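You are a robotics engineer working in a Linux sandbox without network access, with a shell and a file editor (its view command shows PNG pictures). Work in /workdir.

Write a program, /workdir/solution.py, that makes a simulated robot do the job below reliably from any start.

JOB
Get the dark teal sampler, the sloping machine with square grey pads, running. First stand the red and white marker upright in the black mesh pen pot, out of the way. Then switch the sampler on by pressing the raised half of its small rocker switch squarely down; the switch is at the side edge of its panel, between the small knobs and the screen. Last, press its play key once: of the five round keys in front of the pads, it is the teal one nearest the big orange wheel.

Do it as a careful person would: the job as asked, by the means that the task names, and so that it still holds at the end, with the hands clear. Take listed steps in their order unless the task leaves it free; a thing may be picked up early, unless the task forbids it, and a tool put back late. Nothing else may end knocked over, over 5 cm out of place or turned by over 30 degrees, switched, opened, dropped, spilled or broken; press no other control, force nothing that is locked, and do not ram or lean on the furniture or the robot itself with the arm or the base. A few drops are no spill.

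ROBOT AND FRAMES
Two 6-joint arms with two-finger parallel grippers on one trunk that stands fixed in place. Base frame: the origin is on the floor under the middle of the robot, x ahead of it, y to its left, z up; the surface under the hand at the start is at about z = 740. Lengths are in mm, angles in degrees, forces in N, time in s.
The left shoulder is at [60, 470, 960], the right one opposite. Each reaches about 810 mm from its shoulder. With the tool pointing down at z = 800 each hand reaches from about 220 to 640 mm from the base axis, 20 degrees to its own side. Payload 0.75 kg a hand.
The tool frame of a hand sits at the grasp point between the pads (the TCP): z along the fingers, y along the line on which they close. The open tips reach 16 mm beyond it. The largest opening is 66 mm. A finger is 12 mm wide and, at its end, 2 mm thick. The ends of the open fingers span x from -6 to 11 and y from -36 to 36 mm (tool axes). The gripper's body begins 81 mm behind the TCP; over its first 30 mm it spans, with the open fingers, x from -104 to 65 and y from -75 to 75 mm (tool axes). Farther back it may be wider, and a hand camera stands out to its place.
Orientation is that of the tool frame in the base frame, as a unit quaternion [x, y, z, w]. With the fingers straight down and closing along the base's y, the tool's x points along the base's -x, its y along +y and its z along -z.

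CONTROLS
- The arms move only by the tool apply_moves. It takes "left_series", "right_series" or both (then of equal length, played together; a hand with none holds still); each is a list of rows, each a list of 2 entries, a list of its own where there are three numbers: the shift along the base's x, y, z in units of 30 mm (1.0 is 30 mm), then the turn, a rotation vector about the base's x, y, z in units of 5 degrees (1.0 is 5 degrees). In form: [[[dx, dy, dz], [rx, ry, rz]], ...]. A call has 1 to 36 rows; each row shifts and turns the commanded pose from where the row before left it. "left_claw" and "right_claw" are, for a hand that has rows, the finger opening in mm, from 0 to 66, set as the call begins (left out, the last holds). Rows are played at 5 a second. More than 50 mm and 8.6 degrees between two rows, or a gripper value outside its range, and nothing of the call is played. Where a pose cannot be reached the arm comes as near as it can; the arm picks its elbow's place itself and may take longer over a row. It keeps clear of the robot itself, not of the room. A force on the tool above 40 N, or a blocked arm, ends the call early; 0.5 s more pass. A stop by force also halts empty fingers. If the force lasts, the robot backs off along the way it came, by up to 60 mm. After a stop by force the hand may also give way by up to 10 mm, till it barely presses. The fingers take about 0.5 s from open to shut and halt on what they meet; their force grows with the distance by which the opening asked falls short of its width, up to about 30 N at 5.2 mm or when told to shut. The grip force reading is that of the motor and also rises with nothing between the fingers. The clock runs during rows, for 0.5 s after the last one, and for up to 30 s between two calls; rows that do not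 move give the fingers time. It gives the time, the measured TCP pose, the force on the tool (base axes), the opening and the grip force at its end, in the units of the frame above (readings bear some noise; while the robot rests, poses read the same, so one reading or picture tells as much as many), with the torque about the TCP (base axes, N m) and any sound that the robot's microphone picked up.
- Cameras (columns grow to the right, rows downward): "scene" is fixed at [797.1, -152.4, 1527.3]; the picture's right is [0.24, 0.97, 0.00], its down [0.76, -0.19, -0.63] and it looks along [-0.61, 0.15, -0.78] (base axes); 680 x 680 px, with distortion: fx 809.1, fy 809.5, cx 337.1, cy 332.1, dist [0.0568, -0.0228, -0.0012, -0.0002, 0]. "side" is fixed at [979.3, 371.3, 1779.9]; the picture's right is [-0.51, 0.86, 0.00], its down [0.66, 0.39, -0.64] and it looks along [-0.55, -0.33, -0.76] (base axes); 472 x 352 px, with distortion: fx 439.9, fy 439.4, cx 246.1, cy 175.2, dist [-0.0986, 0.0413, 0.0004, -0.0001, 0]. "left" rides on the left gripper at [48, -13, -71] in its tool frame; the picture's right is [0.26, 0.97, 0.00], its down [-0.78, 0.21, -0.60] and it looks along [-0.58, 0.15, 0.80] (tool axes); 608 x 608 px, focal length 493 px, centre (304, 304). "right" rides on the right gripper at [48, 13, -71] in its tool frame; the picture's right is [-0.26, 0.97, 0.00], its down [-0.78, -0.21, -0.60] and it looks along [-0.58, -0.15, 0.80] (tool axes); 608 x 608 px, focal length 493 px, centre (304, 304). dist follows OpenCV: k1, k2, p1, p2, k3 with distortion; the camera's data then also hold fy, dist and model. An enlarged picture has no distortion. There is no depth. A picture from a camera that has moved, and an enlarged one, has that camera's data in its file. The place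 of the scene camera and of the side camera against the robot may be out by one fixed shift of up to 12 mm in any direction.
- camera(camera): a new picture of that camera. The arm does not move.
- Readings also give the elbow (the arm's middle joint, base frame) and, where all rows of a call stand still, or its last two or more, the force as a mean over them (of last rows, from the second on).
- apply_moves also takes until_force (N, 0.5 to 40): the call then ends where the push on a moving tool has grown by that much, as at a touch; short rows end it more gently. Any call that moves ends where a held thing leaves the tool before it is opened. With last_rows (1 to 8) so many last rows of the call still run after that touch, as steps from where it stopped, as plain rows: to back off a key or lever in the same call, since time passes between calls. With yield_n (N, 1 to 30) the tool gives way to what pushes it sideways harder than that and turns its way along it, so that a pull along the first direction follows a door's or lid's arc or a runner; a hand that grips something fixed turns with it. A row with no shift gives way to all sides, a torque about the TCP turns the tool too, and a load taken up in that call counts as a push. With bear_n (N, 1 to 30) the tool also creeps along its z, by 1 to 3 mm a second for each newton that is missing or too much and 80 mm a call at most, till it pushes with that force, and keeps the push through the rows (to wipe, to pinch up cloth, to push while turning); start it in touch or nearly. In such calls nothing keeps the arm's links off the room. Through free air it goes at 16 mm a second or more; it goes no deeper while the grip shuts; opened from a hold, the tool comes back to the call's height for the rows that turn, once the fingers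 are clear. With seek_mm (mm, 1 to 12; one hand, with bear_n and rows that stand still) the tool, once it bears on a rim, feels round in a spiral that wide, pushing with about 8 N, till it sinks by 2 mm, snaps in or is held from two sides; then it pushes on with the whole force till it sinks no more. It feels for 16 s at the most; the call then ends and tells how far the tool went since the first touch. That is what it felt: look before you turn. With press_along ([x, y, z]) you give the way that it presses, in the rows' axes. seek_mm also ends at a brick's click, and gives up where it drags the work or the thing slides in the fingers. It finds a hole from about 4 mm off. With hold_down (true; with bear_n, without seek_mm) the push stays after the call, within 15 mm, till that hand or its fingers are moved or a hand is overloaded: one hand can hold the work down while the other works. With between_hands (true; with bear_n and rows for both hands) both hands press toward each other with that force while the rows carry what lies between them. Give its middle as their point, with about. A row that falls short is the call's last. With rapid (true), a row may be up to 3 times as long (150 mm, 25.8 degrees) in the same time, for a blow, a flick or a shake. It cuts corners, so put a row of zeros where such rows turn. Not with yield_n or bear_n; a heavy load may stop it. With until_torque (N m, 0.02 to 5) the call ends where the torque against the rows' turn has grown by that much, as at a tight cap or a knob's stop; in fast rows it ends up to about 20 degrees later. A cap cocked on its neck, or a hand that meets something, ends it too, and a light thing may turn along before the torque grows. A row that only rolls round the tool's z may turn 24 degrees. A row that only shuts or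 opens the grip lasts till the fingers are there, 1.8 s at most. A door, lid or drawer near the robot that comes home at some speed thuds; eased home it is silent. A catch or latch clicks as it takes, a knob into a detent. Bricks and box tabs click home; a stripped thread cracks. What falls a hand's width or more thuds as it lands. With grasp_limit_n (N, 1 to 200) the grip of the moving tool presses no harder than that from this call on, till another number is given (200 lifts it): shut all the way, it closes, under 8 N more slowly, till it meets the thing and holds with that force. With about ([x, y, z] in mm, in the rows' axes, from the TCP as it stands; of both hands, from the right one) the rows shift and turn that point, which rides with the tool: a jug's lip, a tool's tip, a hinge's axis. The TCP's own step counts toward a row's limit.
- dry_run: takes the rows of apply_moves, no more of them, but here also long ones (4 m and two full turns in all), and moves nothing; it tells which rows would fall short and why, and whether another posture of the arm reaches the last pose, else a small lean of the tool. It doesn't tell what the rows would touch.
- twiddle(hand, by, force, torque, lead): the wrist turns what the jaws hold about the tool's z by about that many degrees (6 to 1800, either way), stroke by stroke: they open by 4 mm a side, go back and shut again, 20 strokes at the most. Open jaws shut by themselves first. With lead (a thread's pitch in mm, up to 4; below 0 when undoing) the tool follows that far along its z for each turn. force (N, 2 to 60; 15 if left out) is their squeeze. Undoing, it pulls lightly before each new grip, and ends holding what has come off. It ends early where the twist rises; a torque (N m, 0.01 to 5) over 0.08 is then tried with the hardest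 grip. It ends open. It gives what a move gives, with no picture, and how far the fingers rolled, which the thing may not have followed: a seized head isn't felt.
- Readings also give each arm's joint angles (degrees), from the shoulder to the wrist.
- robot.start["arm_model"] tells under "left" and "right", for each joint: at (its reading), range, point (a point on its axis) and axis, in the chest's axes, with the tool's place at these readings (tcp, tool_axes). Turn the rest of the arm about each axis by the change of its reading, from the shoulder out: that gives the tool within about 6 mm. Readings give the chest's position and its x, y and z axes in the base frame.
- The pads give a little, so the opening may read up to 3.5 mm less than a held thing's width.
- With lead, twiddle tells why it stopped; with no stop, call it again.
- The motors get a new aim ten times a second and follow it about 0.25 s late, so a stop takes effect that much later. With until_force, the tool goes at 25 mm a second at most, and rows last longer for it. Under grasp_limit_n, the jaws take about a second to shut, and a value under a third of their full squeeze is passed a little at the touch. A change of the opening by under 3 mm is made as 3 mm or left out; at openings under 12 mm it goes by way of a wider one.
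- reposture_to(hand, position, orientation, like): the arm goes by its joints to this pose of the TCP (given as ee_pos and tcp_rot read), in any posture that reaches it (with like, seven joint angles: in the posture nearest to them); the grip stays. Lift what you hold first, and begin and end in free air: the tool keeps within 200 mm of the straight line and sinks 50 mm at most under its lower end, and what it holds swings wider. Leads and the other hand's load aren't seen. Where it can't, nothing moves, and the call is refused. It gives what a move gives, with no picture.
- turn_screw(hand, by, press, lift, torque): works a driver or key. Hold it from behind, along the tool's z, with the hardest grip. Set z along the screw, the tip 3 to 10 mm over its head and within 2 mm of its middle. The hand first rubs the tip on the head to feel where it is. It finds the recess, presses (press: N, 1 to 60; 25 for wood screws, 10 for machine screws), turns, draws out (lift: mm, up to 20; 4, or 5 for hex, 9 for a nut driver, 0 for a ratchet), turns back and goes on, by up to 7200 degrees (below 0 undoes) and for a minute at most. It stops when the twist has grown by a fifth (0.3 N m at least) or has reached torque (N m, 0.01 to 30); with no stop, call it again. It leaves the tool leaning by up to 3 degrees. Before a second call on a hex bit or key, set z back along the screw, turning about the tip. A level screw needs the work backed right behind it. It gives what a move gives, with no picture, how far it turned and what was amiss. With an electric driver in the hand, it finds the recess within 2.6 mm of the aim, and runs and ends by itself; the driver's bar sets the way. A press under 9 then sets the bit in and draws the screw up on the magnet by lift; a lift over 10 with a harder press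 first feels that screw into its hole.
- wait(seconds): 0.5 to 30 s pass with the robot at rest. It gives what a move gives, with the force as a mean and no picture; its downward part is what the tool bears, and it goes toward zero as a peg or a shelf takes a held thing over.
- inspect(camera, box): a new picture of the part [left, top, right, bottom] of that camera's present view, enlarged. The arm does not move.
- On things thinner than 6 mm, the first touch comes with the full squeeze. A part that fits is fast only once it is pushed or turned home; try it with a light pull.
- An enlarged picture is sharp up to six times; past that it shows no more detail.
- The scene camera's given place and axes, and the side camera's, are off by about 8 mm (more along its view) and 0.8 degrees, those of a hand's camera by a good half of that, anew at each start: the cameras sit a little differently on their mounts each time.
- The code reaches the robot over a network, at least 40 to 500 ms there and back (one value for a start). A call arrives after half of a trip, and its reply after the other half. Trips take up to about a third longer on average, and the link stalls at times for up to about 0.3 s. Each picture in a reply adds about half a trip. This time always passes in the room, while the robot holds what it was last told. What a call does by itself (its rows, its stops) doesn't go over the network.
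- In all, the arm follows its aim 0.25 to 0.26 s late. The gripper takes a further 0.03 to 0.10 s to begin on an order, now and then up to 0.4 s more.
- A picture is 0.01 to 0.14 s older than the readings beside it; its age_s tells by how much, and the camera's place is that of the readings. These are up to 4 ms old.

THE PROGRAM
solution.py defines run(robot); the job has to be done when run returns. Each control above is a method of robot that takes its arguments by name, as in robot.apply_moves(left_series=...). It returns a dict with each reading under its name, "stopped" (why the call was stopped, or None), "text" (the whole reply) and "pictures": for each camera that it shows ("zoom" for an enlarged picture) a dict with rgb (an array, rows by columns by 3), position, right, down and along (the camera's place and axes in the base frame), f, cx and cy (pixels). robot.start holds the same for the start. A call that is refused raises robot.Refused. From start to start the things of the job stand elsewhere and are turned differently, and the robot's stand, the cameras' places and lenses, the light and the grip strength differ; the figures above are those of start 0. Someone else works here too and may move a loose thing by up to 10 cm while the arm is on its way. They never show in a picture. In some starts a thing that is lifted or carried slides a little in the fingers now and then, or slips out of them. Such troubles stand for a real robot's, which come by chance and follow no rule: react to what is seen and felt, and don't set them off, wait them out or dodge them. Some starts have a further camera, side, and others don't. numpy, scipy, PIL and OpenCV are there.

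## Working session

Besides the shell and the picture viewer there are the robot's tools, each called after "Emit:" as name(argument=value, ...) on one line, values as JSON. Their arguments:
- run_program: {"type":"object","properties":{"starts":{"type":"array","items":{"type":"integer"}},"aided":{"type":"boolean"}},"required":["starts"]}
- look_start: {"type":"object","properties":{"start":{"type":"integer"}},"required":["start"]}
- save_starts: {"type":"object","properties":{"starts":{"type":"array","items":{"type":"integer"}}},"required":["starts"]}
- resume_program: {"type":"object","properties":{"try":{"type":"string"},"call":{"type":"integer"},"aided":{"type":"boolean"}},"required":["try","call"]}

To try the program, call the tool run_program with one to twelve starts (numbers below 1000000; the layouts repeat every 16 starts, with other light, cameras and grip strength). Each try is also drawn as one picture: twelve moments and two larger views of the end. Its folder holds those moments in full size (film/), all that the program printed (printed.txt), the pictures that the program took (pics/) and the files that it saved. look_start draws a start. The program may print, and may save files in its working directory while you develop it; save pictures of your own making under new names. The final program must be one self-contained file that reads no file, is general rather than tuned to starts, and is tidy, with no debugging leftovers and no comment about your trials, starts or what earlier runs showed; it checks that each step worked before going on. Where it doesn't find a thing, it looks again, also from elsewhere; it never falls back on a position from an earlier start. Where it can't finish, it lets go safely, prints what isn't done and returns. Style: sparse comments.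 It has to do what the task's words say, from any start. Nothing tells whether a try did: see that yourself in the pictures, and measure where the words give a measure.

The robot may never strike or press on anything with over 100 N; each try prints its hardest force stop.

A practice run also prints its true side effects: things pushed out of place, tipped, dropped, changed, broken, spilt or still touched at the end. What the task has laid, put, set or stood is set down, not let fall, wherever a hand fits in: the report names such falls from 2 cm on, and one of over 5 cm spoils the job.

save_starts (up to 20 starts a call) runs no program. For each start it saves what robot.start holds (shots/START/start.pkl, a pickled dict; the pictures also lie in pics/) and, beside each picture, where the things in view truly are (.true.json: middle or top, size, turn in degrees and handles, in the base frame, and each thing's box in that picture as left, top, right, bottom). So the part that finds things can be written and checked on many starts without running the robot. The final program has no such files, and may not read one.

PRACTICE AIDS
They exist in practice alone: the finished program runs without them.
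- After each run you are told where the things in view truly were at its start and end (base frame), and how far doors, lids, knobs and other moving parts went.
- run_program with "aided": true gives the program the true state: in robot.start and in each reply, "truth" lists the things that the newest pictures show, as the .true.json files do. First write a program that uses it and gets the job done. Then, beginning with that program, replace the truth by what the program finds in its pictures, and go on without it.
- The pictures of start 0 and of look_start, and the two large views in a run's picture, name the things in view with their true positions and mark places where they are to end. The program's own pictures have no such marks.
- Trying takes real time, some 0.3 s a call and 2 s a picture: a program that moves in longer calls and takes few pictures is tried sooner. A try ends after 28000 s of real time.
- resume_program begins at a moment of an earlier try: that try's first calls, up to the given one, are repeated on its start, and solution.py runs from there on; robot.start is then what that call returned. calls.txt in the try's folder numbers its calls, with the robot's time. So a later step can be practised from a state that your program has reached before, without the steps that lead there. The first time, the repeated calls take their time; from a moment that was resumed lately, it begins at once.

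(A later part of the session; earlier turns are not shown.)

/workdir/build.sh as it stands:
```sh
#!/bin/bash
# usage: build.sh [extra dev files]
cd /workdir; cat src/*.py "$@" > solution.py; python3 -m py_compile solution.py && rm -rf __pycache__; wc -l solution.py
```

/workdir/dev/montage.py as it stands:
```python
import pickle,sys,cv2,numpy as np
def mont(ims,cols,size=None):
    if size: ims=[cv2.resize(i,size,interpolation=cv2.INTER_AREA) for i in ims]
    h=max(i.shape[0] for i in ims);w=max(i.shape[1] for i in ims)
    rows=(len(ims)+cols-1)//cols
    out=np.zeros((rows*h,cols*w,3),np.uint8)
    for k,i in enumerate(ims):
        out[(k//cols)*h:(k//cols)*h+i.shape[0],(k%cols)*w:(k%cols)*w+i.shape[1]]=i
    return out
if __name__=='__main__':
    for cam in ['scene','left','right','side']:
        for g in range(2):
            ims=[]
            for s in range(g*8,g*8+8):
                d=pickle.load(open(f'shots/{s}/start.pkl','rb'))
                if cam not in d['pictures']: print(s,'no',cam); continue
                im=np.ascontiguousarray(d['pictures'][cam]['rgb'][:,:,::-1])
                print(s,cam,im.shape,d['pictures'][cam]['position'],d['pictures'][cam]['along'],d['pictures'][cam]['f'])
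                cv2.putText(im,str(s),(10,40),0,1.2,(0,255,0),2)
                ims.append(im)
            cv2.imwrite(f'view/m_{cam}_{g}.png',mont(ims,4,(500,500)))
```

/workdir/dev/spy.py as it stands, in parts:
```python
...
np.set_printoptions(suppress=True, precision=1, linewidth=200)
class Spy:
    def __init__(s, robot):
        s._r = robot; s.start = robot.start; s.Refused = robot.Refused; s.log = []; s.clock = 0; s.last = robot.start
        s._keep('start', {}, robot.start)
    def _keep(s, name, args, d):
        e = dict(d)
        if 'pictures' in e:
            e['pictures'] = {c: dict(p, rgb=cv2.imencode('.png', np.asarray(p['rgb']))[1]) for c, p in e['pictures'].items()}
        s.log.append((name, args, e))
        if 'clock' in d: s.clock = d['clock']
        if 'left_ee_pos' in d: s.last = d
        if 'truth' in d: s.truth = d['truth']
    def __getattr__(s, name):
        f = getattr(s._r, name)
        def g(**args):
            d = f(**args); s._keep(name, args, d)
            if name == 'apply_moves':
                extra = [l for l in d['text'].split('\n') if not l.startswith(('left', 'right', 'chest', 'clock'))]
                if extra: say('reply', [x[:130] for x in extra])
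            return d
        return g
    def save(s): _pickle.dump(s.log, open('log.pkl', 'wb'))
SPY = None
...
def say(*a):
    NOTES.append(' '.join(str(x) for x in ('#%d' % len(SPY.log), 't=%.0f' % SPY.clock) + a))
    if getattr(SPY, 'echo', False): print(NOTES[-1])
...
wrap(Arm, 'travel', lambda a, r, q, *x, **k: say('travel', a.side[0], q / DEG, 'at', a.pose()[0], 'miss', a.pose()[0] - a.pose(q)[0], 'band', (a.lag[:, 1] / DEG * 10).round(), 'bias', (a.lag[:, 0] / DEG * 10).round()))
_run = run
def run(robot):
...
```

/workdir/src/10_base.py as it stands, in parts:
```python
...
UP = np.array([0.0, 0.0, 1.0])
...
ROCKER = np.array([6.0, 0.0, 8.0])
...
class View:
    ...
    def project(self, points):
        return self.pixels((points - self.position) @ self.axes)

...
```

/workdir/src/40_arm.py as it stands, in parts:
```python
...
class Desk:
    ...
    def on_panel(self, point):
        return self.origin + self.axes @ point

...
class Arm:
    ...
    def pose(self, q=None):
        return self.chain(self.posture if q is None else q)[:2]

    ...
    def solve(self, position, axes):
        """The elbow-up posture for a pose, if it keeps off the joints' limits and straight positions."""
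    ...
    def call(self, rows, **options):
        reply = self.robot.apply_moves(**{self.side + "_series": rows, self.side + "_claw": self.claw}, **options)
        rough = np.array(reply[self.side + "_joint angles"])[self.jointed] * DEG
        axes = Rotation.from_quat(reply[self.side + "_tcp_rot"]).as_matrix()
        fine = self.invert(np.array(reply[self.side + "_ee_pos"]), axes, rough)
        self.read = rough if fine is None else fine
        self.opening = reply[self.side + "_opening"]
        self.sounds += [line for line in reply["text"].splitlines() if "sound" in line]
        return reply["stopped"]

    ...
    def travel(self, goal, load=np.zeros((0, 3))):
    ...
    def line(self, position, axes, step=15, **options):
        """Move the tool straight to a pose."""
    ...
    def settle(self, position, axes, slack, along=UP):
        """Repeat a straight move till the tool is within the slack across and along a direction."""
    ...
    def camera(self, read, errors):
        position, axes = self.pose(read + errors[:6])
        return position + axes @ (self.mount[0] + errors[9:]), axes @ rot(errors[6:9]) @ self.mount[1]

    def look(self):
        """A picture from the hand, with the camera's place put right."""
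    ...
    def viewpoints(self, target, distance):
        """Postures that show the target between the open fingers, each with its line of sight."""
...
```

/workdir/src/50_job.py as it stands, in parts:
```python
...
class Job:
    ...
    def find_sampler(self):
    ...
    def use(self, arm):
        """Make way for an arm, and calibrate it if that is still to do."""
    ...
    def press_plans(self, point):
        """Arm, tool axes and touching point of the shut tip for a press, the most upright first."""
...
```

Emit:
run_program(starts=[0], aided=true)

```text
start 0: the program ran to its end; ended at 169 s after 86 calls; force stops 0; side effects: none; picture: runs/008_start0/film.png
truly, at the start (base frame, mm): marker pen middle [245.0, 64.0, 749.0], turned -83.0 degrees; pen pot top [332.0, 196.0, 744.0], turned 130.0 degrees; sampler power switch middle [568.0, 17.0, 822.0], turned to -12.0 degrees (shut -12.0, open 12.0); sampler play key middle [514.0, -196.0, 807.0], slid to -0.0 (shut 0.0, open 2.0); sampler tempo wheel middle [464.0, -50.0, 814.0], turned to 90.0 degrees (shut 0.0, open 270.0); pen pot middle [332.0, 196.0, 789.0], turned 130.0 degrees; sampler bar key middle [466.0, -96.0, 806.0], slid to -0.0 (shut 0.0, open 2.0); sampler step key middle [475.0, -116.0, 806.0], slid to -0.0 (shut 0.0, open 2.0); sampler tap key middle [485.0, -135.0, 806.0], slid to -0.0 (shut 0.0, open 2.0); sampler loop key middle [490.0, -85.0, 808.0], slid to -0.0 (shut 0.0, open 2.0); sampler song key middle [499.0, -105.0, 808.0], slid to -0.0 (shut 0.0, open 2.0); sampler undo key middle [494.0, -155.0, 806.0], slid to -0.0 (shut 0.0, open 2.0); sampler trim key middle [508.0, -125.0, 808.0], slid to -0.0 (shut 0.0, open 2.0); sampler load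 key middle [517.0, -144.0, 808.0], slid to -0.0 (shut 0.0, open 2.0); sampler record gain knob middle [513.0, -8.0, 823.0], turned to 135.0 degrees (shut 0.0, open 270.0); sampler volume knob middle [529.0, -42.0, 823.0], turned to 135.0 degrees (shut 0.0, open 270.0)
truly, at the end (base frame, mm): marker pen middle [245.0, 64.0, 749.0], turned -83.0 degrees; pen pot top [332.0, 196.0, 744.0], turned 130.0 degrees; sampler power switch middle [568.0, 17.0, 822.0], turned to -12.0 degrees (shut -12.0, open 12.0); sampler play key middle [514.0, -196.0, 807.0], slid to -0.0 (shut 0.0, open 2.0); computer mouse middle [315.0, 369.0, 761.0], turned -92.0 degrees; charging pad middle [412.0, 450.0, 745.0], turned -90.0 degrees; computer keyboard close bracket key middle [328.0, 597.0, 751.0], slid to -0.0 (shut 0.0, open 2.0); computer keyboard delete key middle [349.0, 601.0, 753.0], slid to -0.0 (shut 0.0, open 2.0); computer keyboard up key middle [287.0, 589.0, 748.0], slid to -0.0 (shut 0.0, open 2.0); computer keyboard enter key middle [306.0, 604.0, 750.0], slid to -0.0 (shut 0.0, open 2.0); computer keyboard right key middle [266.0, 585.0, 747.0], slid to -0.0 (shut 0.0, open 2.0); computer keyboard open bracket key middle [324.0, 618.0, 751.0], slid to -0.0 (shut 0.0, open 2.0); computer keyboard minus key middle [345.0, 622.0, 753.0], slid to -0.0 (shut 0.0, open 2.0); computer keyboard slash key middle [283.0, 610.0, 748.0], slid to -0.0 (shut 0.0, open 2.0); midi keyboard middle d key middle [576.0, 428.0, 794.0], turned to -0.0 degrees (shut 0.0, open 3.0); computer keyboard down key middle [262.0, 606.0, 747.0], slid to -0.0 (shut 0.0, open 2.0)
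truly, parts that move: sampler power switch turns from -12 (shut) to 12 (open) degrees: -12 at the start, -12 to -12 on the way, -12 at the end; sampler play key slides from 0 (shut) to 2 (open) mm: -0 at the start, -0 to 2 on the way, -0 at the end; sampler tempo wheel turns from 0 (shut) to 270 (open) degrees: 90 at the start, 90 to 90 on the way, 90 at the end; sampler bar key slides from 0 (shut) to 2 (open) mm: -0 at the start, -0 to -0 on the way, -0 at the end; sampler step key slides from 0 (shut) to 2 (open) mm: -0 at the start, -0 to -0 on the way, -0 at the end; sampler tap key slides from 0 (shut) to 2 (open) mm: -0 at the start, -0 to -0 on the way, -0 at the end; sampler loop key slides from 0 (shut) to 2 (open) mm: -0 at the start, -0 to -0 on the way, -0 at the end; sampler song key slides from 0 (shut) to 2 (open) mm: -0 at the start, -0 to -0 on the way, -0 at the end
39 line r [ 514.1 -192.1  833. ] miss [ 0.1  1.  -0.5] [ 0.1 -0.  -0. ] F [17.4, 10.5, -5.4] op 0.0 
#70 t=140 line r [ 514.4 -192.   830. ] miss [-1.  -0.7 -0.2] [-0.2 -0.1  0.1] F [7.6, 4.8, 3.9] op 0.0 
#70 t=140 tip in panel [-141.3 -170.3   10.3] []
#71 t=142 line r [ 514.6 -191.9  828. ] miss [-0.1 -0.1  0.1] [0.  0.1 0.1] F [-18.0, -10.3, 2.0] op 0.0 
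#71 t=142 tip in panel [-140.2 -170.     8.6] []
#72 t=143 line r [ 514.8 -191.9  826. ] miss [ 0.5 -0.5  1.9] [-0.2 -0.1  0.1] F [-4.4, -3.8, 3.4] op 0.0 
#72 t=143 tip in panel [-139.6 -170.7    8.3] []
#73 t=144 line r [ 515.  -191.8  824.1] miss [ 0.6 -0.5  2.2] [ 0.  -0.3  0.1] F [5.0, 2.5, 5.1] op 0.0 
#73 t=144 tip in panel [-139.4 -170.7    6.6] []
#74 t=145 reply ['heard: click, click, click, click']
#74 t=145 line r [ 515.1 -191.7  822.1] miss [-0.2 -0.9  2.2] [-0.2 -0.1  0.1] F [-13.1, -8.4, 3.7] op 0.0 
#74 t=145 tip in panel [-140.3 -170.8    4.7] []
#75 t=146 line r [ 515.3 -191.6  820.1] miss [-0.2 -0.9  3.8] [ 0.1 -0.  -0. ] F [-11.6, -7.6, 5.7] op 0.0 
#75 t=146 tip in panel [-140.1 -170.7    4.2] []
#76 t=147 line r [ 515.5 -191.5  818.1] miss [-0.2 -0.8  5.7] [ 0.1 -0.  -0. ] F [-11.7, -7.0, 8.0] op 0.0 
#76 t=147 tip in panel [-140.  -170.6    4.1] []
#77 t=148 line r [ 515.7 -191.4  816.1] miss [-0.2 -0.9  7.5] [-0.1 -0.1 -0. ] F [-9.4, -5.6, 12.2] op 0.0 
#77 t=148 tip in panel [-139.8 -170.8    3.9] []
#78 t=150 line r [ 515.9 -191.3  814.1] miss [-0.3 -1.   9.4] [-0.1 -0.2 -0. ] F [-10.2, -7.7, 14.4] op 0.0 
#78 t=150 tip in panel [-139.7 -170.8    3.8] []
#79 t=151 line r [ 516.  -191.3  812.1] miss [-0.4 -1.  11.4] [-0.1 -0.2  0.2] F [-7.6, -5.1, 18.5] op 0.0 
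#79 t=151 tip in panel [-139.6 -170.8    3.8] []
#81 t=153 line r [ 510.3 -193.9  874.8] miss [0.9 0.5 1.1] [-0.1 -0.2  0.2] F [2.3, 0.5, -7.5] op 0.0 
#83 t=160 travel r [ 26.6  38.7  45.5  25.4  80.8 105.4] at [ 542.4 -132.  1009.5] miss [-0.1  1.5 -3.6] band [ 3. 10.  0.  9.  0.  0.] bias [-0. -7. -4.  3.  1. -1.]
#84 t=160 fit left 5 dq [ 0.4  0.   0.1 -1.9  0.1 -2.2] mnt [-0.   0.1 -0.2] [-8.2  1.  10. ] org [568.6  20.4 818. ] 25.0 res [0.5 0.5 0.3 0.3 0.5] fing 0.11
#84 t=160 fit right 6 dq [ 0.4  0.  -0.1 -0.2 -0.5  1.8] mnt [ 0.  -0.  -0.2] [ 1.9 -0.9  4. ] org [568.6  20.4 818. ] 25.0 res [0.7 0.8 0.5 0.5 1.4 1.1] fing 0.51
#87 t=169 travel r [  5.  -16.5 102.7   0.   93.9  -0. ] at [ 330.3 -449.  1098. ] miss [ 0.3 -2.6 13.1] band [ 1.  7.  8. 10.  0.  0.] bias [ 6. -1.  5. -0. -2.  2.]
calls 87 pics 19 cpu 7
```

```bash
cd /workdir; cut -c1-230 runs/008_start0/notes.txt | head -75; ls runs/008_start0/pics
```

```text
000_left.json
000_left.png
000_right.json
000_right.png
000_scene.json
000_scene.png
000_side.json
000_side.png
003_left.json
003_left.png
005_left.json
005_left.png
008_left.json
008_left.png
012_left.json
012_left.png
015_left.json
015_left.png
017_left.json
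017_left.png
020_left.json
020_left.png
048_zoom.json
048_zoom.png
053_left.json
053_left.png
056_right.json
056_right.png
059_right.json
059_right.png
062_right.json
062_right.png
065_right.json
065_right.png
069_right.json
069_right.png
072_right.json
072_right.png
074_right.json
074_right.png
100_zoom.json
100_zoom.png
105_right.json
105_right.png
107_right.json
107_right.pngcut: runs/008_start0/notes.txt: No such file or directory
```

View /workdir/runs/008_start0/film.png

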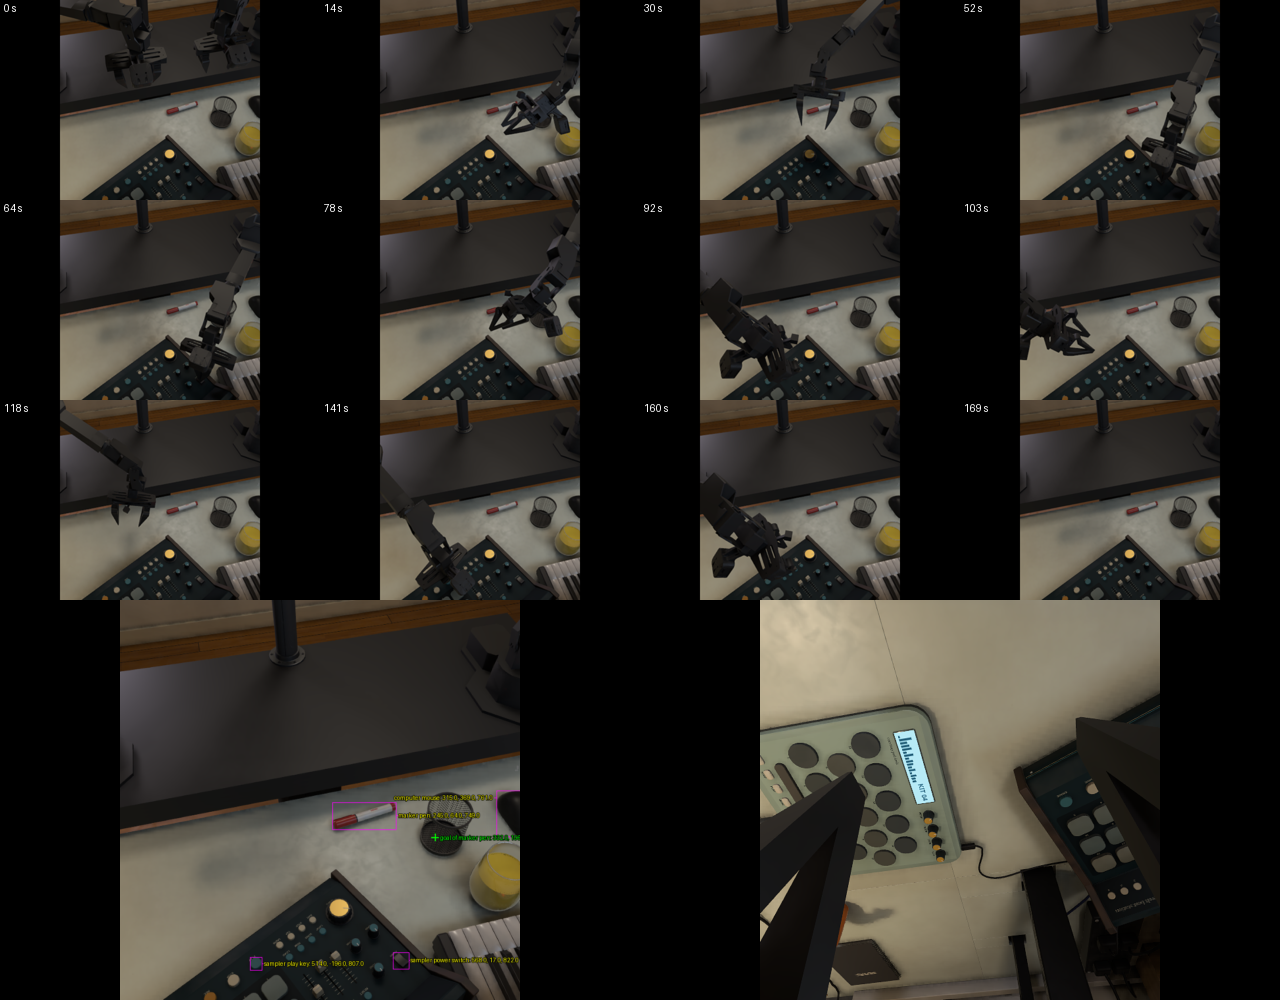

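```bash
cd /workdir; sed -i "s/^class Spy:/class Spy:\n    echo = False/" dev/spy.py; cut -c1-200 runs/008_start0/printed.txt | head -78
```

```text
#2 t=5 travel r [  5.  -16.5 102.7   0.   93.9  -0. ] at [ 329.9 -446.8 1091.6] miss [-0.1 -0.4  6.7] band [ 1. 11.  5.  3.  3.  2.] bias [ 8.  3.  9.  0. -7.  6.]
#3 t=5 NO PANEL left
#4 t=9 travel l [ 55.4  45.7  41.   -4.7  53.5 127.3] at [458.5 -84.2 976.3] miss [ -0.4   1.  -14.4] band [ 1. 10.  5.  3.  3.  2.] bias [ -4.  -9.  -0.  19.  -6. -12.]
#5 t=9 fit left 1 dq [-0.   0.8  0.1 -2.2 -0.6 -1.2] mnt [ 0.1 -0.1  0.1] [-0.1  0.3  0.4] org [565.8  21.5 820.2] 26.0 res [0.1] fing -1.00
#6 t=14 travel l [39.2 29.9 85.3 74.3 32.7 41.6] at [473.7   5.5 964.5] miss [ 4.8  2.7 -0. ] band [1. 8. 2. 2. 0. 7.] bias [ -5.  -7.  -3.  18.   8. -18.]
#7 t=14 fit left 2 dq [-0.   0.3 -0.3 -2.   0.2 -1.8] mnt [-0.1 -0.1  0.1] [-6.4  1.5  6.9] org [570.4  24.8 820.6] 25.5 res [0.5 0.5] fing -1.00
#9 t=27 travel l [ 57.9  37.4  59.9 -35.5  51.3 -89.3] at [473.3 -14.4 979.8] miss [-0.9  5.  -2.3] band [ 3.  5.  0. 17.  0.  0.] bias [ -1. -13.  13.  -5. -14.  16.]
#10 t=27 fit left 3 dq [-0.   0.4 -0.3 -2.   0.2 -1.8] mnt [-0.  -0.   0.1] [-7.   0.7  7.3] org [571.7  24.7 819.7] 25.5 res [0.5 0.5 0.3] fing -1.00
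#11 t=30 travel l [ 62.1  31.4  81.5 -71.   34.3 -85.1] at [442.1 -28.6 962.4] miss [-2.5  0.6 -7.4] band [ 3.  6.  2. 24.  2. 17.] bias [ -2. -15.  15. -27. -15.  35.]
#12 t=30 fit left 4 dq [-0.   0.2 -0.2 -1.9  0.2 -1.9] mnt [-0.1 -0.   0.2] [-7.   0.7  7.6] org [571.3  24.8 820.2] 25.4 res [0.6 0.4 0.2 0.3] fing -1.00
#13 t=34 travel l [ 75.2  53.7  46.9 -27.2  65.3 -59.6] at [ 299.3 -108.7  862.9] miss [-0.6  3.2  2.9] band [ 3.  9.  4. 20.  1. 10.] bias [  0. -10.  10. -35. -17.  12.]
#14 t=34 fingers left 52
#14 t=34 fit left 4 dq [-0.  -0.   0.2 -1.9  0.1 -2.3] mnt [-0.1  0.1 -0.2] [-8.3  0.9 10. ] org [571.9  24.3 818.1] 25.3 res [0.3 0.4 0.3 0.2] fing 0.10
#14 t=34 plan left 29.77084830061278 [ 8.1 -0.  15.4]
#15 t=41 travel l [43.1 55.7 35.8 -7.5 59.6  3. ] at [573.   28.1 895.9] miss [ 2.9  4.9 -2.8] band [ 2. 11.  9. 21.  0.  8.] bias [  2.  -3.  -8. -31.  -5.   5.]
#16 t=41 NO PANEL left
#18 t=45 line l [573.3  24.6 863.8] miss [ 4.6  6.4 -0.7] [ 2.9 -2.6 -1.7] F [-0.5, 0.2, 7.0] op 0.0 
#19 t=46 line l [573.3  24.6 863.8] miss [ 0.4 -2.6 -1.9] [-0.5 -0.3 -0.2] F [-26.1, 23.3, 0.0] op 0.0 
#20 t=47 line l [573.3  24.6 863.8] miss [6.  3.9 1.1] [ 1.3 -1.8 -0.1] F [21.0, -18.8, -5.0] op 0.0 
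#21 t=48 line l [573.3  24.6 863.8] miss [-0.5  1.2 -0.4] [0.3 0.4 0.1] F [21.1, -19.7, -2.8] op 0.0 
#22 t=50 line l [574.3  25.2 851.9] miss [4.3 0.9 6.1] [ 0.8 -2.3 -0.8] F [-11.6, 8.8, 6.1] op 0.0 
#23 t=51 line l [574.3  25.2 851.9] miss [ 3.2 -0.6  5.3] [-0.4 -1.  -0.2] F [-20.9, 18.3, 3.3] op 0.0 
#24 t=52 line l [574.3  25.2 851.9] miss [ 2.8 -0.7  5.2] [-0.5 -0.8 -0.1] F [1.3, -0.8, 8.7] op 0.0 
#25 t=53 line l [574.3  25.2 851.9] miss [ 1.5 -1.7  4.5] [-0.7 -0.5 -0.2] F [-5.7, 6.2, 6.2] op 0.0 
#26 t=55 line l [574.3  25.2 851.9] miss [ 1.1 -1.1  3.8] [ 2.4 -2.7 -1.5] F [-14.4, 11.1, 5.9] op 0.0 
#27 t=56 line l [574.3  25.2 851.9] miss [ 1.1 -1.6  4.1] [-0.2 -0.6 -0.3] F [-0.7, -0.7, 9.6] op 0.0 
#28 t=57 line l [574.3  25.2 851.9] miss [ 1.1 -1.7  4.1] [-0.3 -0.5 -0.2] F [0.5, -0.9, 9.8] op 0.0 
#29 t=58 line l [574.6  25.3 848.9] miss [ 0.5 -3.3  5.9] [-1.  -0.6 -0.4] F [1.5, -3.6, 14.1] op 0.0 
#29 t=58 tip in panel [ 5.7 -3.5 18.9] []
#30 t=59 line l [574.8  25.4 846.9] miss [ 0.4 -3.3  7.7] [-0.5 -0.9 -0.1] F [-14.4, 11.0, 11.2] op 0.0 
#30 t=59 tip in panel [ 6.  -3.4 18.8] []
#31 t=60 line l [575.   25.5 844.9] miss [ 0.1 -3.4  9.6] [-0.3 -0.7 -0.4] F [10.8, -13.8, 18.0] op 0.0 
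#31 t=60 tip in panel [ 5.7 -3.3 18.7] []
#32 t=62 line l [575.2  25.5 843. ] miss [-0.  -3.8 11.4] [-0.4 -0.7 -0.6] F [13.0, -15.6, 22.0] op 0.0 
#32 t=62 tip in panel [ 5.6 -3.7 18.5] []
#33 t=63 line l [575.3  25.6 841. ] miss [-0.2 -4.1 13.1] [-0.5 -0.8 -0.5] F [-5.1, -0.3, 19.1] op 0.0 
#33 t=63 tip in panel [ 5.5 -3.9 18.2] []
#34 t=64 line l [575.5  25.7 839. ] miss [-0.3 -5.4 13.9] [-1.  -1.  -0.4] F [-15.1, 10.3, 15.1] op 0.0 
#34 t=64 tip in panel [ 4.9 -5.2 17.1] []
#35 t=66 line l [575.7  25.8 837. ] miss [-0.2 -5.7 15.7] [-0.9 -1.2 -0.4] F [0.7, -5.5, 21.6] op 0.0 
#35 t=66 tip in panel [ 5.2 -5.5 16.9] []
#36 t=67 line l [575.9  25.9 835. ] miss [-0.6 -7.3 16.3] [-1.2 -1.3 -0.5] F [-1.7, -4.9, 20.6] op 0.0 
#36 t=67 tip in panel [ 4.2 -6.8 15.6] []
#37 t=68 line l [576.1  26.  833. ] miss [-1.2 -7.5 18. ] [-1.1 -1.3 -0.8] F [-15.0, 9.8, 16.6] op 0.0 
#37 t=68 tip in panel [ 3.7 -6.8 15.3] []
#38 t=70 line l [576.2  26.1 831. ] miss [-1.2 -7.7 19.9] [-1.1 -1.3 -0.8] F [-9.7, 5.8, 21.5] op 0.0 
#38 t=70 tip in panel [ 3.9 -7.  15.2] []
#40 t=72 line l [570.5  23.4 893.7] miss [ -3.3   5.3 -13.1] [1.4 2.  0.6] F [-4.9, 3.8, -7.2] op 0.0 
#42 t=78 travel l [42.2 35.3 65.7 37.3 48.3 46.4] at [463.3 -14.7 970.3] miss [ 1.1  1.1 -0.8] band [ 3. 22.  5.  7.  1.  0.] bias [ -0.   6. -13.   0.  10.  -3.]
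#43 t=78 fit left 5 dq [-0.  -0.1  0.2 -1.9  0.1 -2.3] mnt [-0.1  0.1 -0.2] [-8.3  0.9 10. ] org [571.9  24.5 818.2] 25.3 res [0.3 0.4 0.3 0.3 0.5] fing 0.10
#44 t=86 travel l [  5.  -16.5 102.7  -0.   93.9  -0. ] at [ 333.9  449.7 1085.1] miss [3.9 3.1 0.2] band [ 1. 15.  9.  7.  0.  0.] bias [ 5. -6.  0. -0.  0.  1.]
#45 t=86 NO PANEL right
#46 t=92 travel r [ 26.8  40.7  41.9  25.3  82.3 106.2] at [ 542.8 -122.7  996.9] miss [ -4.    6.7 -16.4] band [0. 6. 6. 3. 3. 0.] bias [ 2. -4.  7. 13. -5. -4.]
#47 t=92 fit left 5 dq [ 0.4 -0.   0.2 -1.9  0.1 -2.3] mnt [-0.1  0.1 -0.2] [-8.3  0.9 10. ] org [569.   21.  818.2] 25.0 res [0.3 0.4 0.3 0.3 0.5] fing 0.10
#47 t=92 fit right 1 dq [ 0.6  0.3 -0.1 -0.1 -0.8  1.5] mnt [-0.1 -0.   0.1] [0.9 0.1 0.5] org [569.   21.  818.2] 25.0 res [0.1] fing -1.00
#48 t=97 travel r [ 37.5  13.1  92.3  -1.1  34.5 161.6] at [ 487.4 -140.7  993.7] miss [ -5.2   0.1 -12.1] band [ 0. 10.  6.  0.  6.  0.] bias [ -1.  -9.   7.  21. -17. -13.]
#49 t=97 fit left 5 dq [ 0.4 -0.1  0.2 -1.9  0.1 -2.3] mnt [-0.1  0.1 -0.2] [-8.3  0.9 10. ] org [568.4  20.5 818.4] 24.9 res [0.3 0.4 0.3 0.3 0.5] fing 0.10
#49 t=97 fit right 2 dq [ 0.4  0.1 -0.1 -0.1 -0.5  1.5] mnt [-0.1  0.1  0.1] [ 1.9 -0.9  2.6] org [568.4  20.5 818.4] 24.9 res [0.1 0.1] fing -1.00
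#50 t=103 travel r [23.7 13.4 96.  44.6 45.2 73.8] at [ 485.9 -173.9  999.5] miss [-1.1  0.2  2.5] band [ 2.  8.  4.  0. 12.  5.] bias [ -2.  -3.   0.  20.  -7. -18.]
#51 t=103 fit left 5 dq [ 0.5 -0.   0.2 -1.9  0.1 -2.3] mnt [-0.1  0.1 -0.2] [-8.3  0.9 10. ] org [568.4  20.3 818.2] 24.9 res [0.4 0.4 0.3 0.2 0.5] fing 0.10
#51 t=103 fit right 3 dq [ 0.4 -0.1 -0.  -0.2 -0.4  1.5] mnt [-0.   0.   0.1] [ 1.3 -0.6  3.8] org [568.4  20.3 818.2] 24.9 res [0.3 0.2 0.4] fing -1.00
#53 t=114 travel r [  44.8   27.9   64.9  -26.    72.4 -103. ] at [ 499.1 -144.  1002.7] miss [-5.6  1.  -5.5] band [ 3.  2.  0. 14.  4.  0.] bias [  0. -12.  16.   5. -35.   6.]
#54 t=114 fit left 5 dq [ 0.5 -0.1  0.2 -1.9  0.1 -2.3] mnt [-0.1  0.1 -0.2] [-8.3  0.9 10. ] org [568.2  20.2 818.3] 24.9 res [0.4 0.4 0.3 0.2 0.5] fing 0.10
#54 t=114 fit right 4 dq [ 0.4 -0.1 -0.  -0.2 -0.4  1.6] mnt [-0.   0.   0.1] [ 1.2 -0.8  3.9] org [568.2  20.2 818.3] 24.9 res [0.4 0.3 0.5 0.2] fing -1.00
#55 t=118 travel r [ 58.4  22.   99.5 -24.1  64.8 -98.1] at [ 337.8 -156.1  870.1] miss [ 0.3  3.1 -3.8] band [ 3.  4.  2. 15.  0.  4.] bias [  1. -15.  17.   2. -31.  11.]
#56 t=118 fingers right 53
#56 t=118 fit left 5 dq [ 0.4 -0.1  0.2 -1.9  0.1 -2.3] mnt [-0.1  0.1 -0.2] [-8.3  0.9 10. ] org [568.5  20.6 818.5] 24.9 res [0.4 0.5 0.3 0.2 0.5] fing 0.10
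#56 t=118 fit right 4 dq [ 0.4 -0.1 -0.1 -0.2 -0.5  1.9] mnt [ 0.  -0.  -0.2] [ 1.9 -0.9  4.1] org [568.5  20.6 818.5] 24.9 res [0.5 0.6 0.4 0.6] fing 0.50
#56 t=118 plan right 5.749999999999997 [ 3.3 -0.  15.4]
#57 t=124 travel r [31.8 35.3 72.3 -0.7 66.6  0.5] at [ 506.8 -192.2  884.2] miss [-3.   1.6  3.9] band [ 0. 10. 11.  6. 15.  4.] bias [  5.  -3.   1. -17. -16.  10.]
#58 t=124 fit left 5 dq [ 0.5  0.   0.1 -1.9  0.1 -2.2] mnt [-0.   0.1 -0.2] [-8.2  1.  10. ] org [568.5  20.3 818.1] 25.0 res [0.5 0.5 0.3 0.3 0.4] fing 0.11
#58 t=124 fit right 5 dq [ 0.4 -0.  -0.  -0.2 -0.5  1.8] mnt [-0.  -0.  -0.2] [ 1.9 -0.9  4. ] org [568.5  20.3 818.1] 25.0 res [0.7 0.9 0.4 0.4 1.1] fing 0.51
#60 t=129 line r [ 513.  -192.7  844.9] miss [8.2 1.3 0.1] [ 0.9 -2.6  0.7] F [-15.6, -9.9, 2.7] op 0.0 
#61 t=130 line r [ 513.  -192.7  844.9] miss [-3.5 -0.4 -0.1] [-0.6  0.5 -0.3] F [-16.8, -11.2, -0.4] op 0.0 
#62 t=131 line r [ 513.  -192.7  844.9] miss [0.7 2.4 0.2] [ 0.4 -0.3 -0.4] F [-16.7, -9.8, 1.1] op 0.0 
#63 t=132 line r [ 513.  -192.7  844.9] miss [-1.7 -2.1 -2.3] [-0.4  0.6  0.1] F [5.9, 4.5, 2.1] op 0.0 
#64 t=133 line r [ 513.  -192.7  844.9] miss [ 2.1 -0.8 -1. ] [-0.1 -0.3  0.1] F [-0.1, -1.3, -3.5] op 0.0 
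#65 t=134 line r [ 513.  -192.7  844.9] miss [-3.5 -2.2 -4. ] [-0.3  0.8 -0. ] F [18.7, 10.4, -3.4] op 0.0 
```

```bash
cd /workdir; python3 - <<'E'
import sys; sys.path.insert(0,'dev')
import cv2,numpy as np
from montage import mont
f=['003_left','005_left','008_left','012_left','015_left','017_left','020_left','048_zoom']
ims=[(255*(cv2.imread(f'runs/008_start0/pics/{n}.png')/255.)**.6).astype(np.uint8) for n in f]
cv2.imwrite('view/a.png',mont(ims,4,(450,450)))
E
```

```text
(no output)
```

View /workdir/view/a.png

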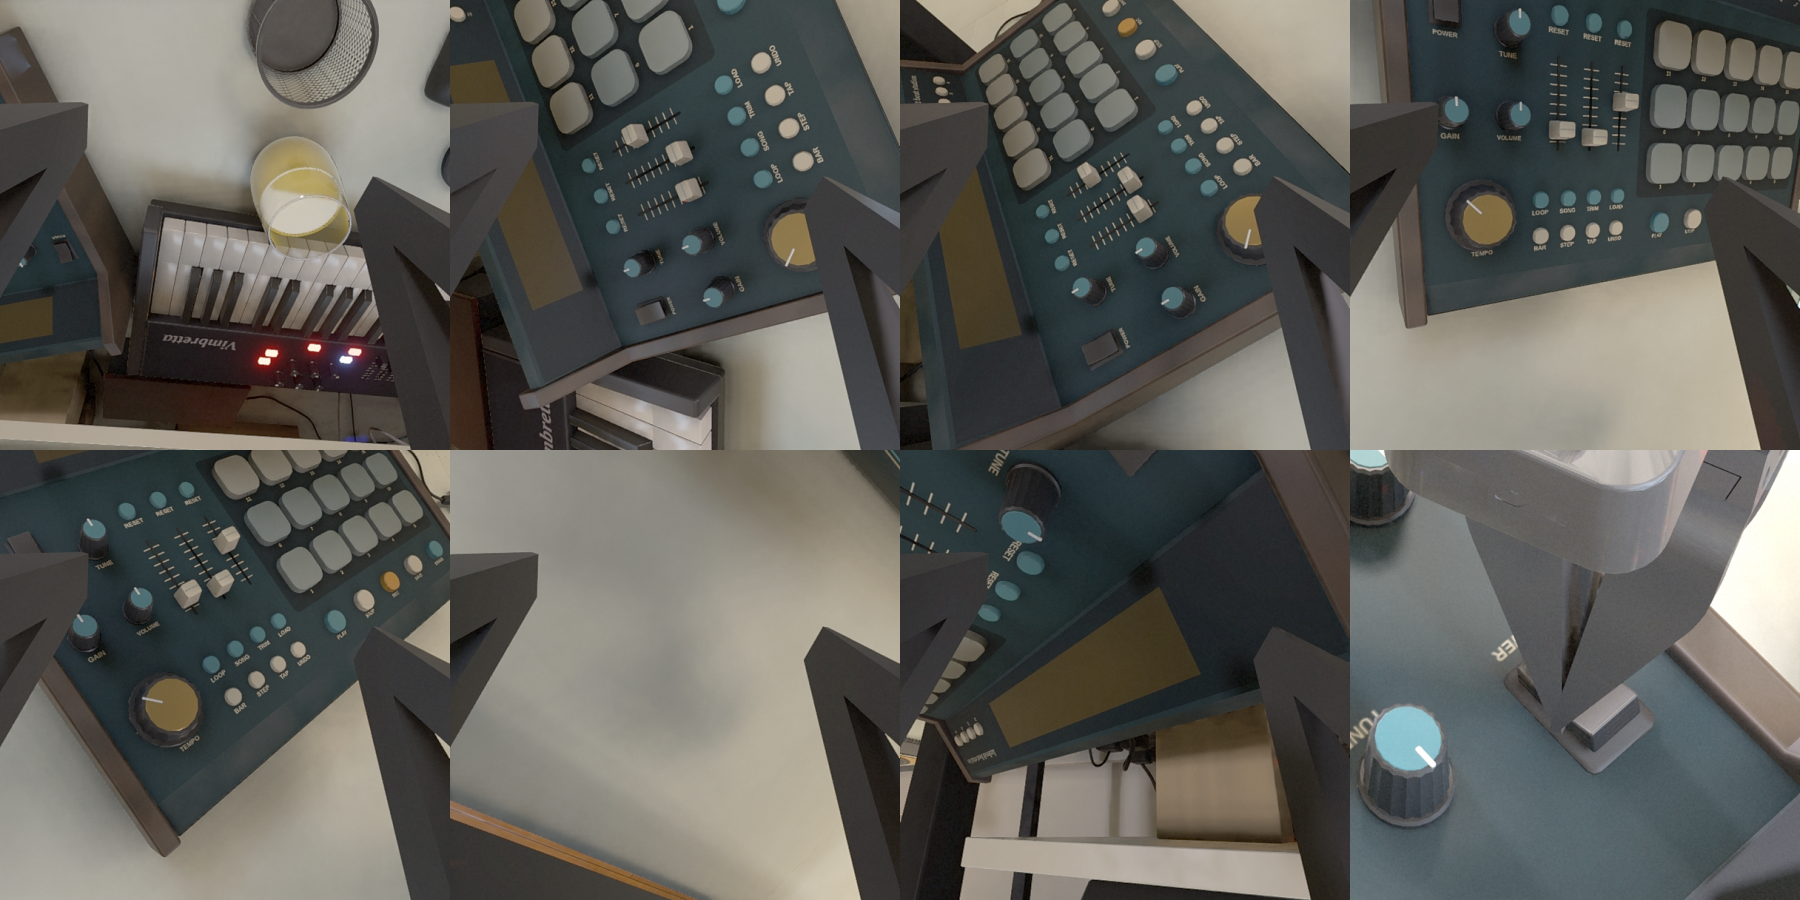

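```bash
cd /workdir; cat > dev/e1.py <<'E'


def run(robot):
    job = Job(robot)
    job.find_sampler()
    for point, depth in ((ROCKER, 3),):
        arm, axes, tip = next(job.press_plans(point))
        other = [a for a in job.arms if a is not arm][0]
        job.use(other)
        job.use(arm)
        axes, tip = next(p[1:] for p in job.press_plans(point) if p[0] is arm)
        say('plan', arm.side, np.degrees(np.arccos(-axes[2, 2])), tip)
        at = lambda h: job.desk.on_panel(point + h * UP) - axes @ tip
        n = job.desk.axes[:, 2]
        arm.claw = 0
        arm.travel(arm.solve(at(55), axes))
        T = job.desk.on_panel(point + 20 * UP)
        V = other.viewpoints(T, 380)
        other.travel(min(V, key=lambda v: np.linalg.norm(other.pose(v[0])[0] - other.shoulder) - 400 * v[1][2])[0])
        def shot():
            v = other.look(); u = v.project(T); say('obs', v.position, v.axes.ravel() * 1000, u)
            robot.inspect(camera=other.side, box=[int(u[0] - 60), int(u[1] - 60), int(u[0] + 60), int(u[1] + 60)])
            robot.camera(camera='side')
        arm.settle(at(20), axes, (1.5, 4), n); shot()
        arm.settle(at(8), axes, (1.0, 2), n); shot()
        for h in range(5, -14, -3):
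            arm.line(at(h), axes, free=h > 2)
            say('tip in panel', (arm.pose()[0] + arm.pose()[1] @ tip - job.desk.origin) @ job.desk.axes, arm.sounds)
            if arm.sounds: break
        shot()
        arm.line(at(50), axes)
        other.look()
E
python3 - <<'E'
s=open('/workdir/src/40_arm.py').read()
s=s.replace('''self.sounds += [line for line in reply["text"].splitlines() if "sound" in line]''','''self.sounds += [line for line in reply["text"].splitlines() if line.startswith("heard")]''')
open('/workdir/src/40_arm.py','w').write(s)
s=open('/workdir/dev/spy.py').read()
s=s.replace("_run = run","def _fol(a, r, path, *x, **k):\n    SPY.log[-1][2]['arm'] = dict(side=a.side, aim=a.aim.copy(), read=a.read.copy(), sense=a.sense.copy(), stopped=r, free=k.get('free', True))\nwrap(Arm, 'follow', _fol)\n_run = run")
open('/workdir/dev/spy.py','w').write(s)
E
./build.sh dev/e1.py dev/spy.py
```

```text
822 solution.py
```

Emit:
run_program(starts=[0,7])

```text
start 0: the program ran to its end; ended at 118 s after 59 calls; force stops 0; side effects: none; picture: runs/009_start0/film.png
truly, at the start (base frame, mm): marker pen middle [245.0, 64.0, 749.0], turned -83.0 degrees; pen pot top [332.0, 196.0, 744.0], turned 130.0 degrees; sampler power switch middle [568.0, 17.0, 822.0], turned to -12.0 degrees (shut -12.0, open 12.0); sampler play key middle [514.0, -196.0, 807.0], slid to -0.0 (shut 0.0, open 2.0); sampler tempo wheel middle [464.0, -50.0, 814.0], turned to 90.0 degrees (shut 0.0, open 270.0); pen pot middle [332.0, 196.0, 789.0], turned 130.0 degrees; sampler bar key middle [466.0, -96.0, 806.0], slid to -0.0 (shut 0.0, open 2.0); sampler step key middle [475.0, -116.0, 806.0], slid to -0.0 (shut 0.0, open 2.0); sampler tap key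 middle [485.0, -135.0, 806.0], slid to -0.0 (shut 0.0, open 2.0); sampler loop key middle [490.0, -85.0, 808.0], slid to -0.0 (shut 0.0, open 2.0); sampler song key middle [499.0, -105.0, 808.0], slid to -0.0 (shut 0.0, open 2.0); sampler undo key middle [494.0, -155.0, 806.0], slid to -0.0 (shut 0.0, open 2.0); sampler trim key middle [508.0, -125.0, 808.0], slid to -0.0 (shut 0.0, open 2.0); sampler load key middle [517.0, -144.0, 808.0], slid to -0.0 (shut 0.0, open 2.0); sampler record gain knob middle [513.0, -8.0, 823.0], turned to 135.0 degrees (shut 0.0, open 270.0); sampler volume knob middle [529.0, -42.0, 823.0], turned to 135.0 degrees (shut 0.0, open 270.0)
truly, at the end (base frame, mm): marker pen middle [245.0, 64.0, 749.0], turned -83.0 degrees; pen pot top [332.0, 196.0, 744.0], turned 130.0 degrees; sampler power switch middle [568.0, 17.0, 822.0], turned to -12.0 degrees (shut -12.0, open 12.0); sampler play key middle [514.0, -196.0, 807.0], slid to -0.0 (shut 0.0, open 2.0); sampler tune knob middle [574.0, -21.0, 828.0], turned to 135.0 degrees (shut 0.0, open 270.0); sampler record gain knob middle [513.0, -8.0, 823.0], turned to 135.0 degrees (shut 0.0, open 270.0); sampler volume knob middle [529.0, -42.0, 823.0], turned to 135.0 degrees (shut 0.0, open 270.0); sampler attack reset key middle [603.0, -46.0, 820.0], slid to -0.0 (shut 0.0, open 2.0); sampler decay reset key middle [614.0, -70.0, 820.0], slid to -0.0 (shut 0.0, open 2.0); sampler attack slider middle [538.0, -77.0, 820.0], slid to 8.0 (shut 0.0, open 50.0); midi keyboard top c key middle [596.0, 122.0, 795.0], turned to -0.0 degrees (shut 0.0, open 3.0); sampler decay slider middle [545.0, -102.0, 819.0], slid to 4.0 (shut 0.0, open 50.0); sampler filter reset key middle [625.0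, -93.0, 820.0], slid to -0.0 (shut 0.0, open 2.0); sampler tempo wheel middle [464.0, -50.0, 814.0], turned to 90.0 degrees (shut 0.0, open 270.0); midi keyboard high b key middle [587.0, 144.0, 794.0], turned to -0.0 degrees (shut 0.0, open 3.0); sampler filter slider middle [579.0, -114.0, 822.0], slid to 30.0 (shut 0.0, open 50.0)
truly, parts that move: sampler power switch turns from -12 (shut) to 12 (open) degrees: -12 at the start, -12 to -12 on the way, -12 at the end; sampler play key slides from 0 (shut) to 2 (open) mm: -0 at the start, -0 to -0 on the way, -0 at the end; sampler tempo wheel turns from 0 (shut) to 270 (open) degrees: 90 at the start, 90 to 90 on the way, 90 at the end; sampler bar key slides from 0 (shut) to 2 (open) mm: -0 at the start, -0 to -0 on the way, -0 at the end; sampler step key slides from 0 (shut) to 2 (open) mm: -0 at the start, -0 to -0 on the way, -0 at the end; sampler tap key slides from 0 (shut) to 2 (open) mm: -0 at the start, -0 to -0 on the way, -0 at the end; sampler loop key slides from 0 (shut) to 2 (open) mm: -0 at the start, -0 to -0 on the way, -0 at the end; sampler song key slides from 0 (shut) to 2 (open) mm: -0 at the start, -0 to -0 on the way, -0 at the end
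calls 60 pics 22 cpu 6

start 7: the program ran to its end; ended at 110 s after 48 calls; force stops 0; side effects: none; picture: runs/009_start7/film.png
truly, at the start (base frame, mm): marker pen middle [354.0, 106.0, 749.0], turned 163.0 degrees; sampler power switch middle [618.0, -33.0, 822.0], turned to -12.0 degrees (shut -12.0, open 12.0); sampler play key middle [564.0, -246.0, 807.0], slid to -0.0 (shut 0.0, open 2.0); sampler tempo wheel middle [514.0, -100.0, 814.0], turned to 90.0 degrees (shut 0.0, open 270.0); sampler bar key middle [516.0, -146.0, 806.0], slid to -0.0 (shut 0.0, open 2.0); sampler step key middle [525.0, -166.0, 806.0], slid to -0.0 (shut 0.0, open 2.0); sampler tap key middle [535.0, -186.0, 806.0], slid to -0.0 (shut 0.0, open 2.0); sampler loop key middle [539.0, -135.0, 808.0], slid to -0.0 (shut 0.0, open 2.0); sampler song key middle [549.0, -155.0, 808.0], slid to -0.0 (shut 0.0, open 2.0); sampler undo key middle [544.0, -206.0, 806.0], slid to -0.0 (shut 0.0, open 2.0); sampler trim key middle [558.0, -175.0, 808.0], slid to -0.0 (shut 0.0, open 2.0); sampler load key middle [567.0, -195.0, 808.0], slid to -0.0 (shut 0.0, open 2.0); sampler record gain knob middle [563.0, -59.0, 823.0], turned to 135.0 degrees (shut 0.0, open 270.0); pen pot middle [246.0, 290.0, 789.0], turned 100.0 degrees; sampler volume knob middle [579.0, -92.0, 823.0], turned to 135.0 degrees (shut 0.0, open 270.0); sampler attack slider middle [588.0, -127.0, 820.0], slid to 8.0 (shut 0.0, open 50.0)
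truly, at the end (base frame, mm): marker pen middle [354.0, 106.0, 749.0], turned 163.0 degrees; sampler power switch middle [618.0, -33.0, 823.0], turned to 11.7 degrees (shut -12.0, open 12.0); sampler play key middle [564.0, -246.0, 807.0], slid to -0.0 (shut 0.0, open 2.0); sampler tune knob middle [624.0, -71.0, 828.0], turned to 135.0 degrees (shut 0.0, open 270.0); sampler record gain knob middle [563.0, -59.0, 823.0], turned to 135.0 degrees (shut 0.0, open 270.0); sampler volume knob middle [579.0, -92.0, 823.0], turned to 135.0 degrees (shut 0.0, open 270.0); sampler attack reset key middle [653.0, -96.0, 820.0], slid to -0.0 (shut 0.0, open 2.0); sampler attack slider middle [588.0, -127.0, 820.0], slid to 8.0 (shut 0.0, open 50.0); sampler decay reset key middle [664.0, -120.0, 820.0], slid to -0.0 (shut 0.0, open 2.0); sampler decay slider middle [595.0, -152.0, 819.0], slid to 4.0 (shut 0.0, open 50.0); sampler tempo wheel middle [514.0, -100.0, 814.0], turned to 90.0 degrees (shut 0.0, open 270.0); sampler filter reset key middle [675.0, -143.0, 820.0], slid to -0.0 (shut 0.0, open 2.0); midi keyboard top c key middle [646.0, 72.0, 795.0], turned to -0.0 degrees (shut 0.0, open 3.0); sampler filter slider middle [629.0, -165.0, 822.0], slid to 30.0 (shut 0.0, open 50.0); sampler loop key middle [539.0, -135.0, 808.0], slid to -0.0 (shut 0.0, open 2.0); sampler song key middle [549.0, -155.0, 808.0], slid to -0.0 (shut 0.0, open 2.0)
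truly, parts that move: sampler power switch turns from -12 (shut) to 12 (open) degrees: -12 at the start, -12 to 12 on the way, 11.7 at the end; sampler play key slides from 0 (shut) to 2 (open) mm: -0 at the start, -0 to -0 on the way, -0 at the end; sampler tempo wheel turns from 0 (shut) to 270 (open) degrees: 90 at the start, 90 to 90 on the way, 90 at the end; sampler bar key slides from 0 (shut) to 2 (open) mm: -0 at the start, -0 to -0 on the way, -0 at the end; sampler step key slides from 0 (shut) to 2 (open) mm: -0 at the start, -0 to -0 on the way, -0 at the end; sampler tap key slides from 0 (shut) to 2 (open) mm: -0 at the start, -0 to -0 on the way, -0 at the end; sampler loop key slides from 0 (shut) to 2 (open) mm: -0 at the start, -0 to -0 on the way, -0 at the end; sampler song key slides from 0 (shut) to 2 (open) mm: -0 at the start, -0 to -0 on the way, -0 at the end
calls 49 pics 22 cpu 5
```

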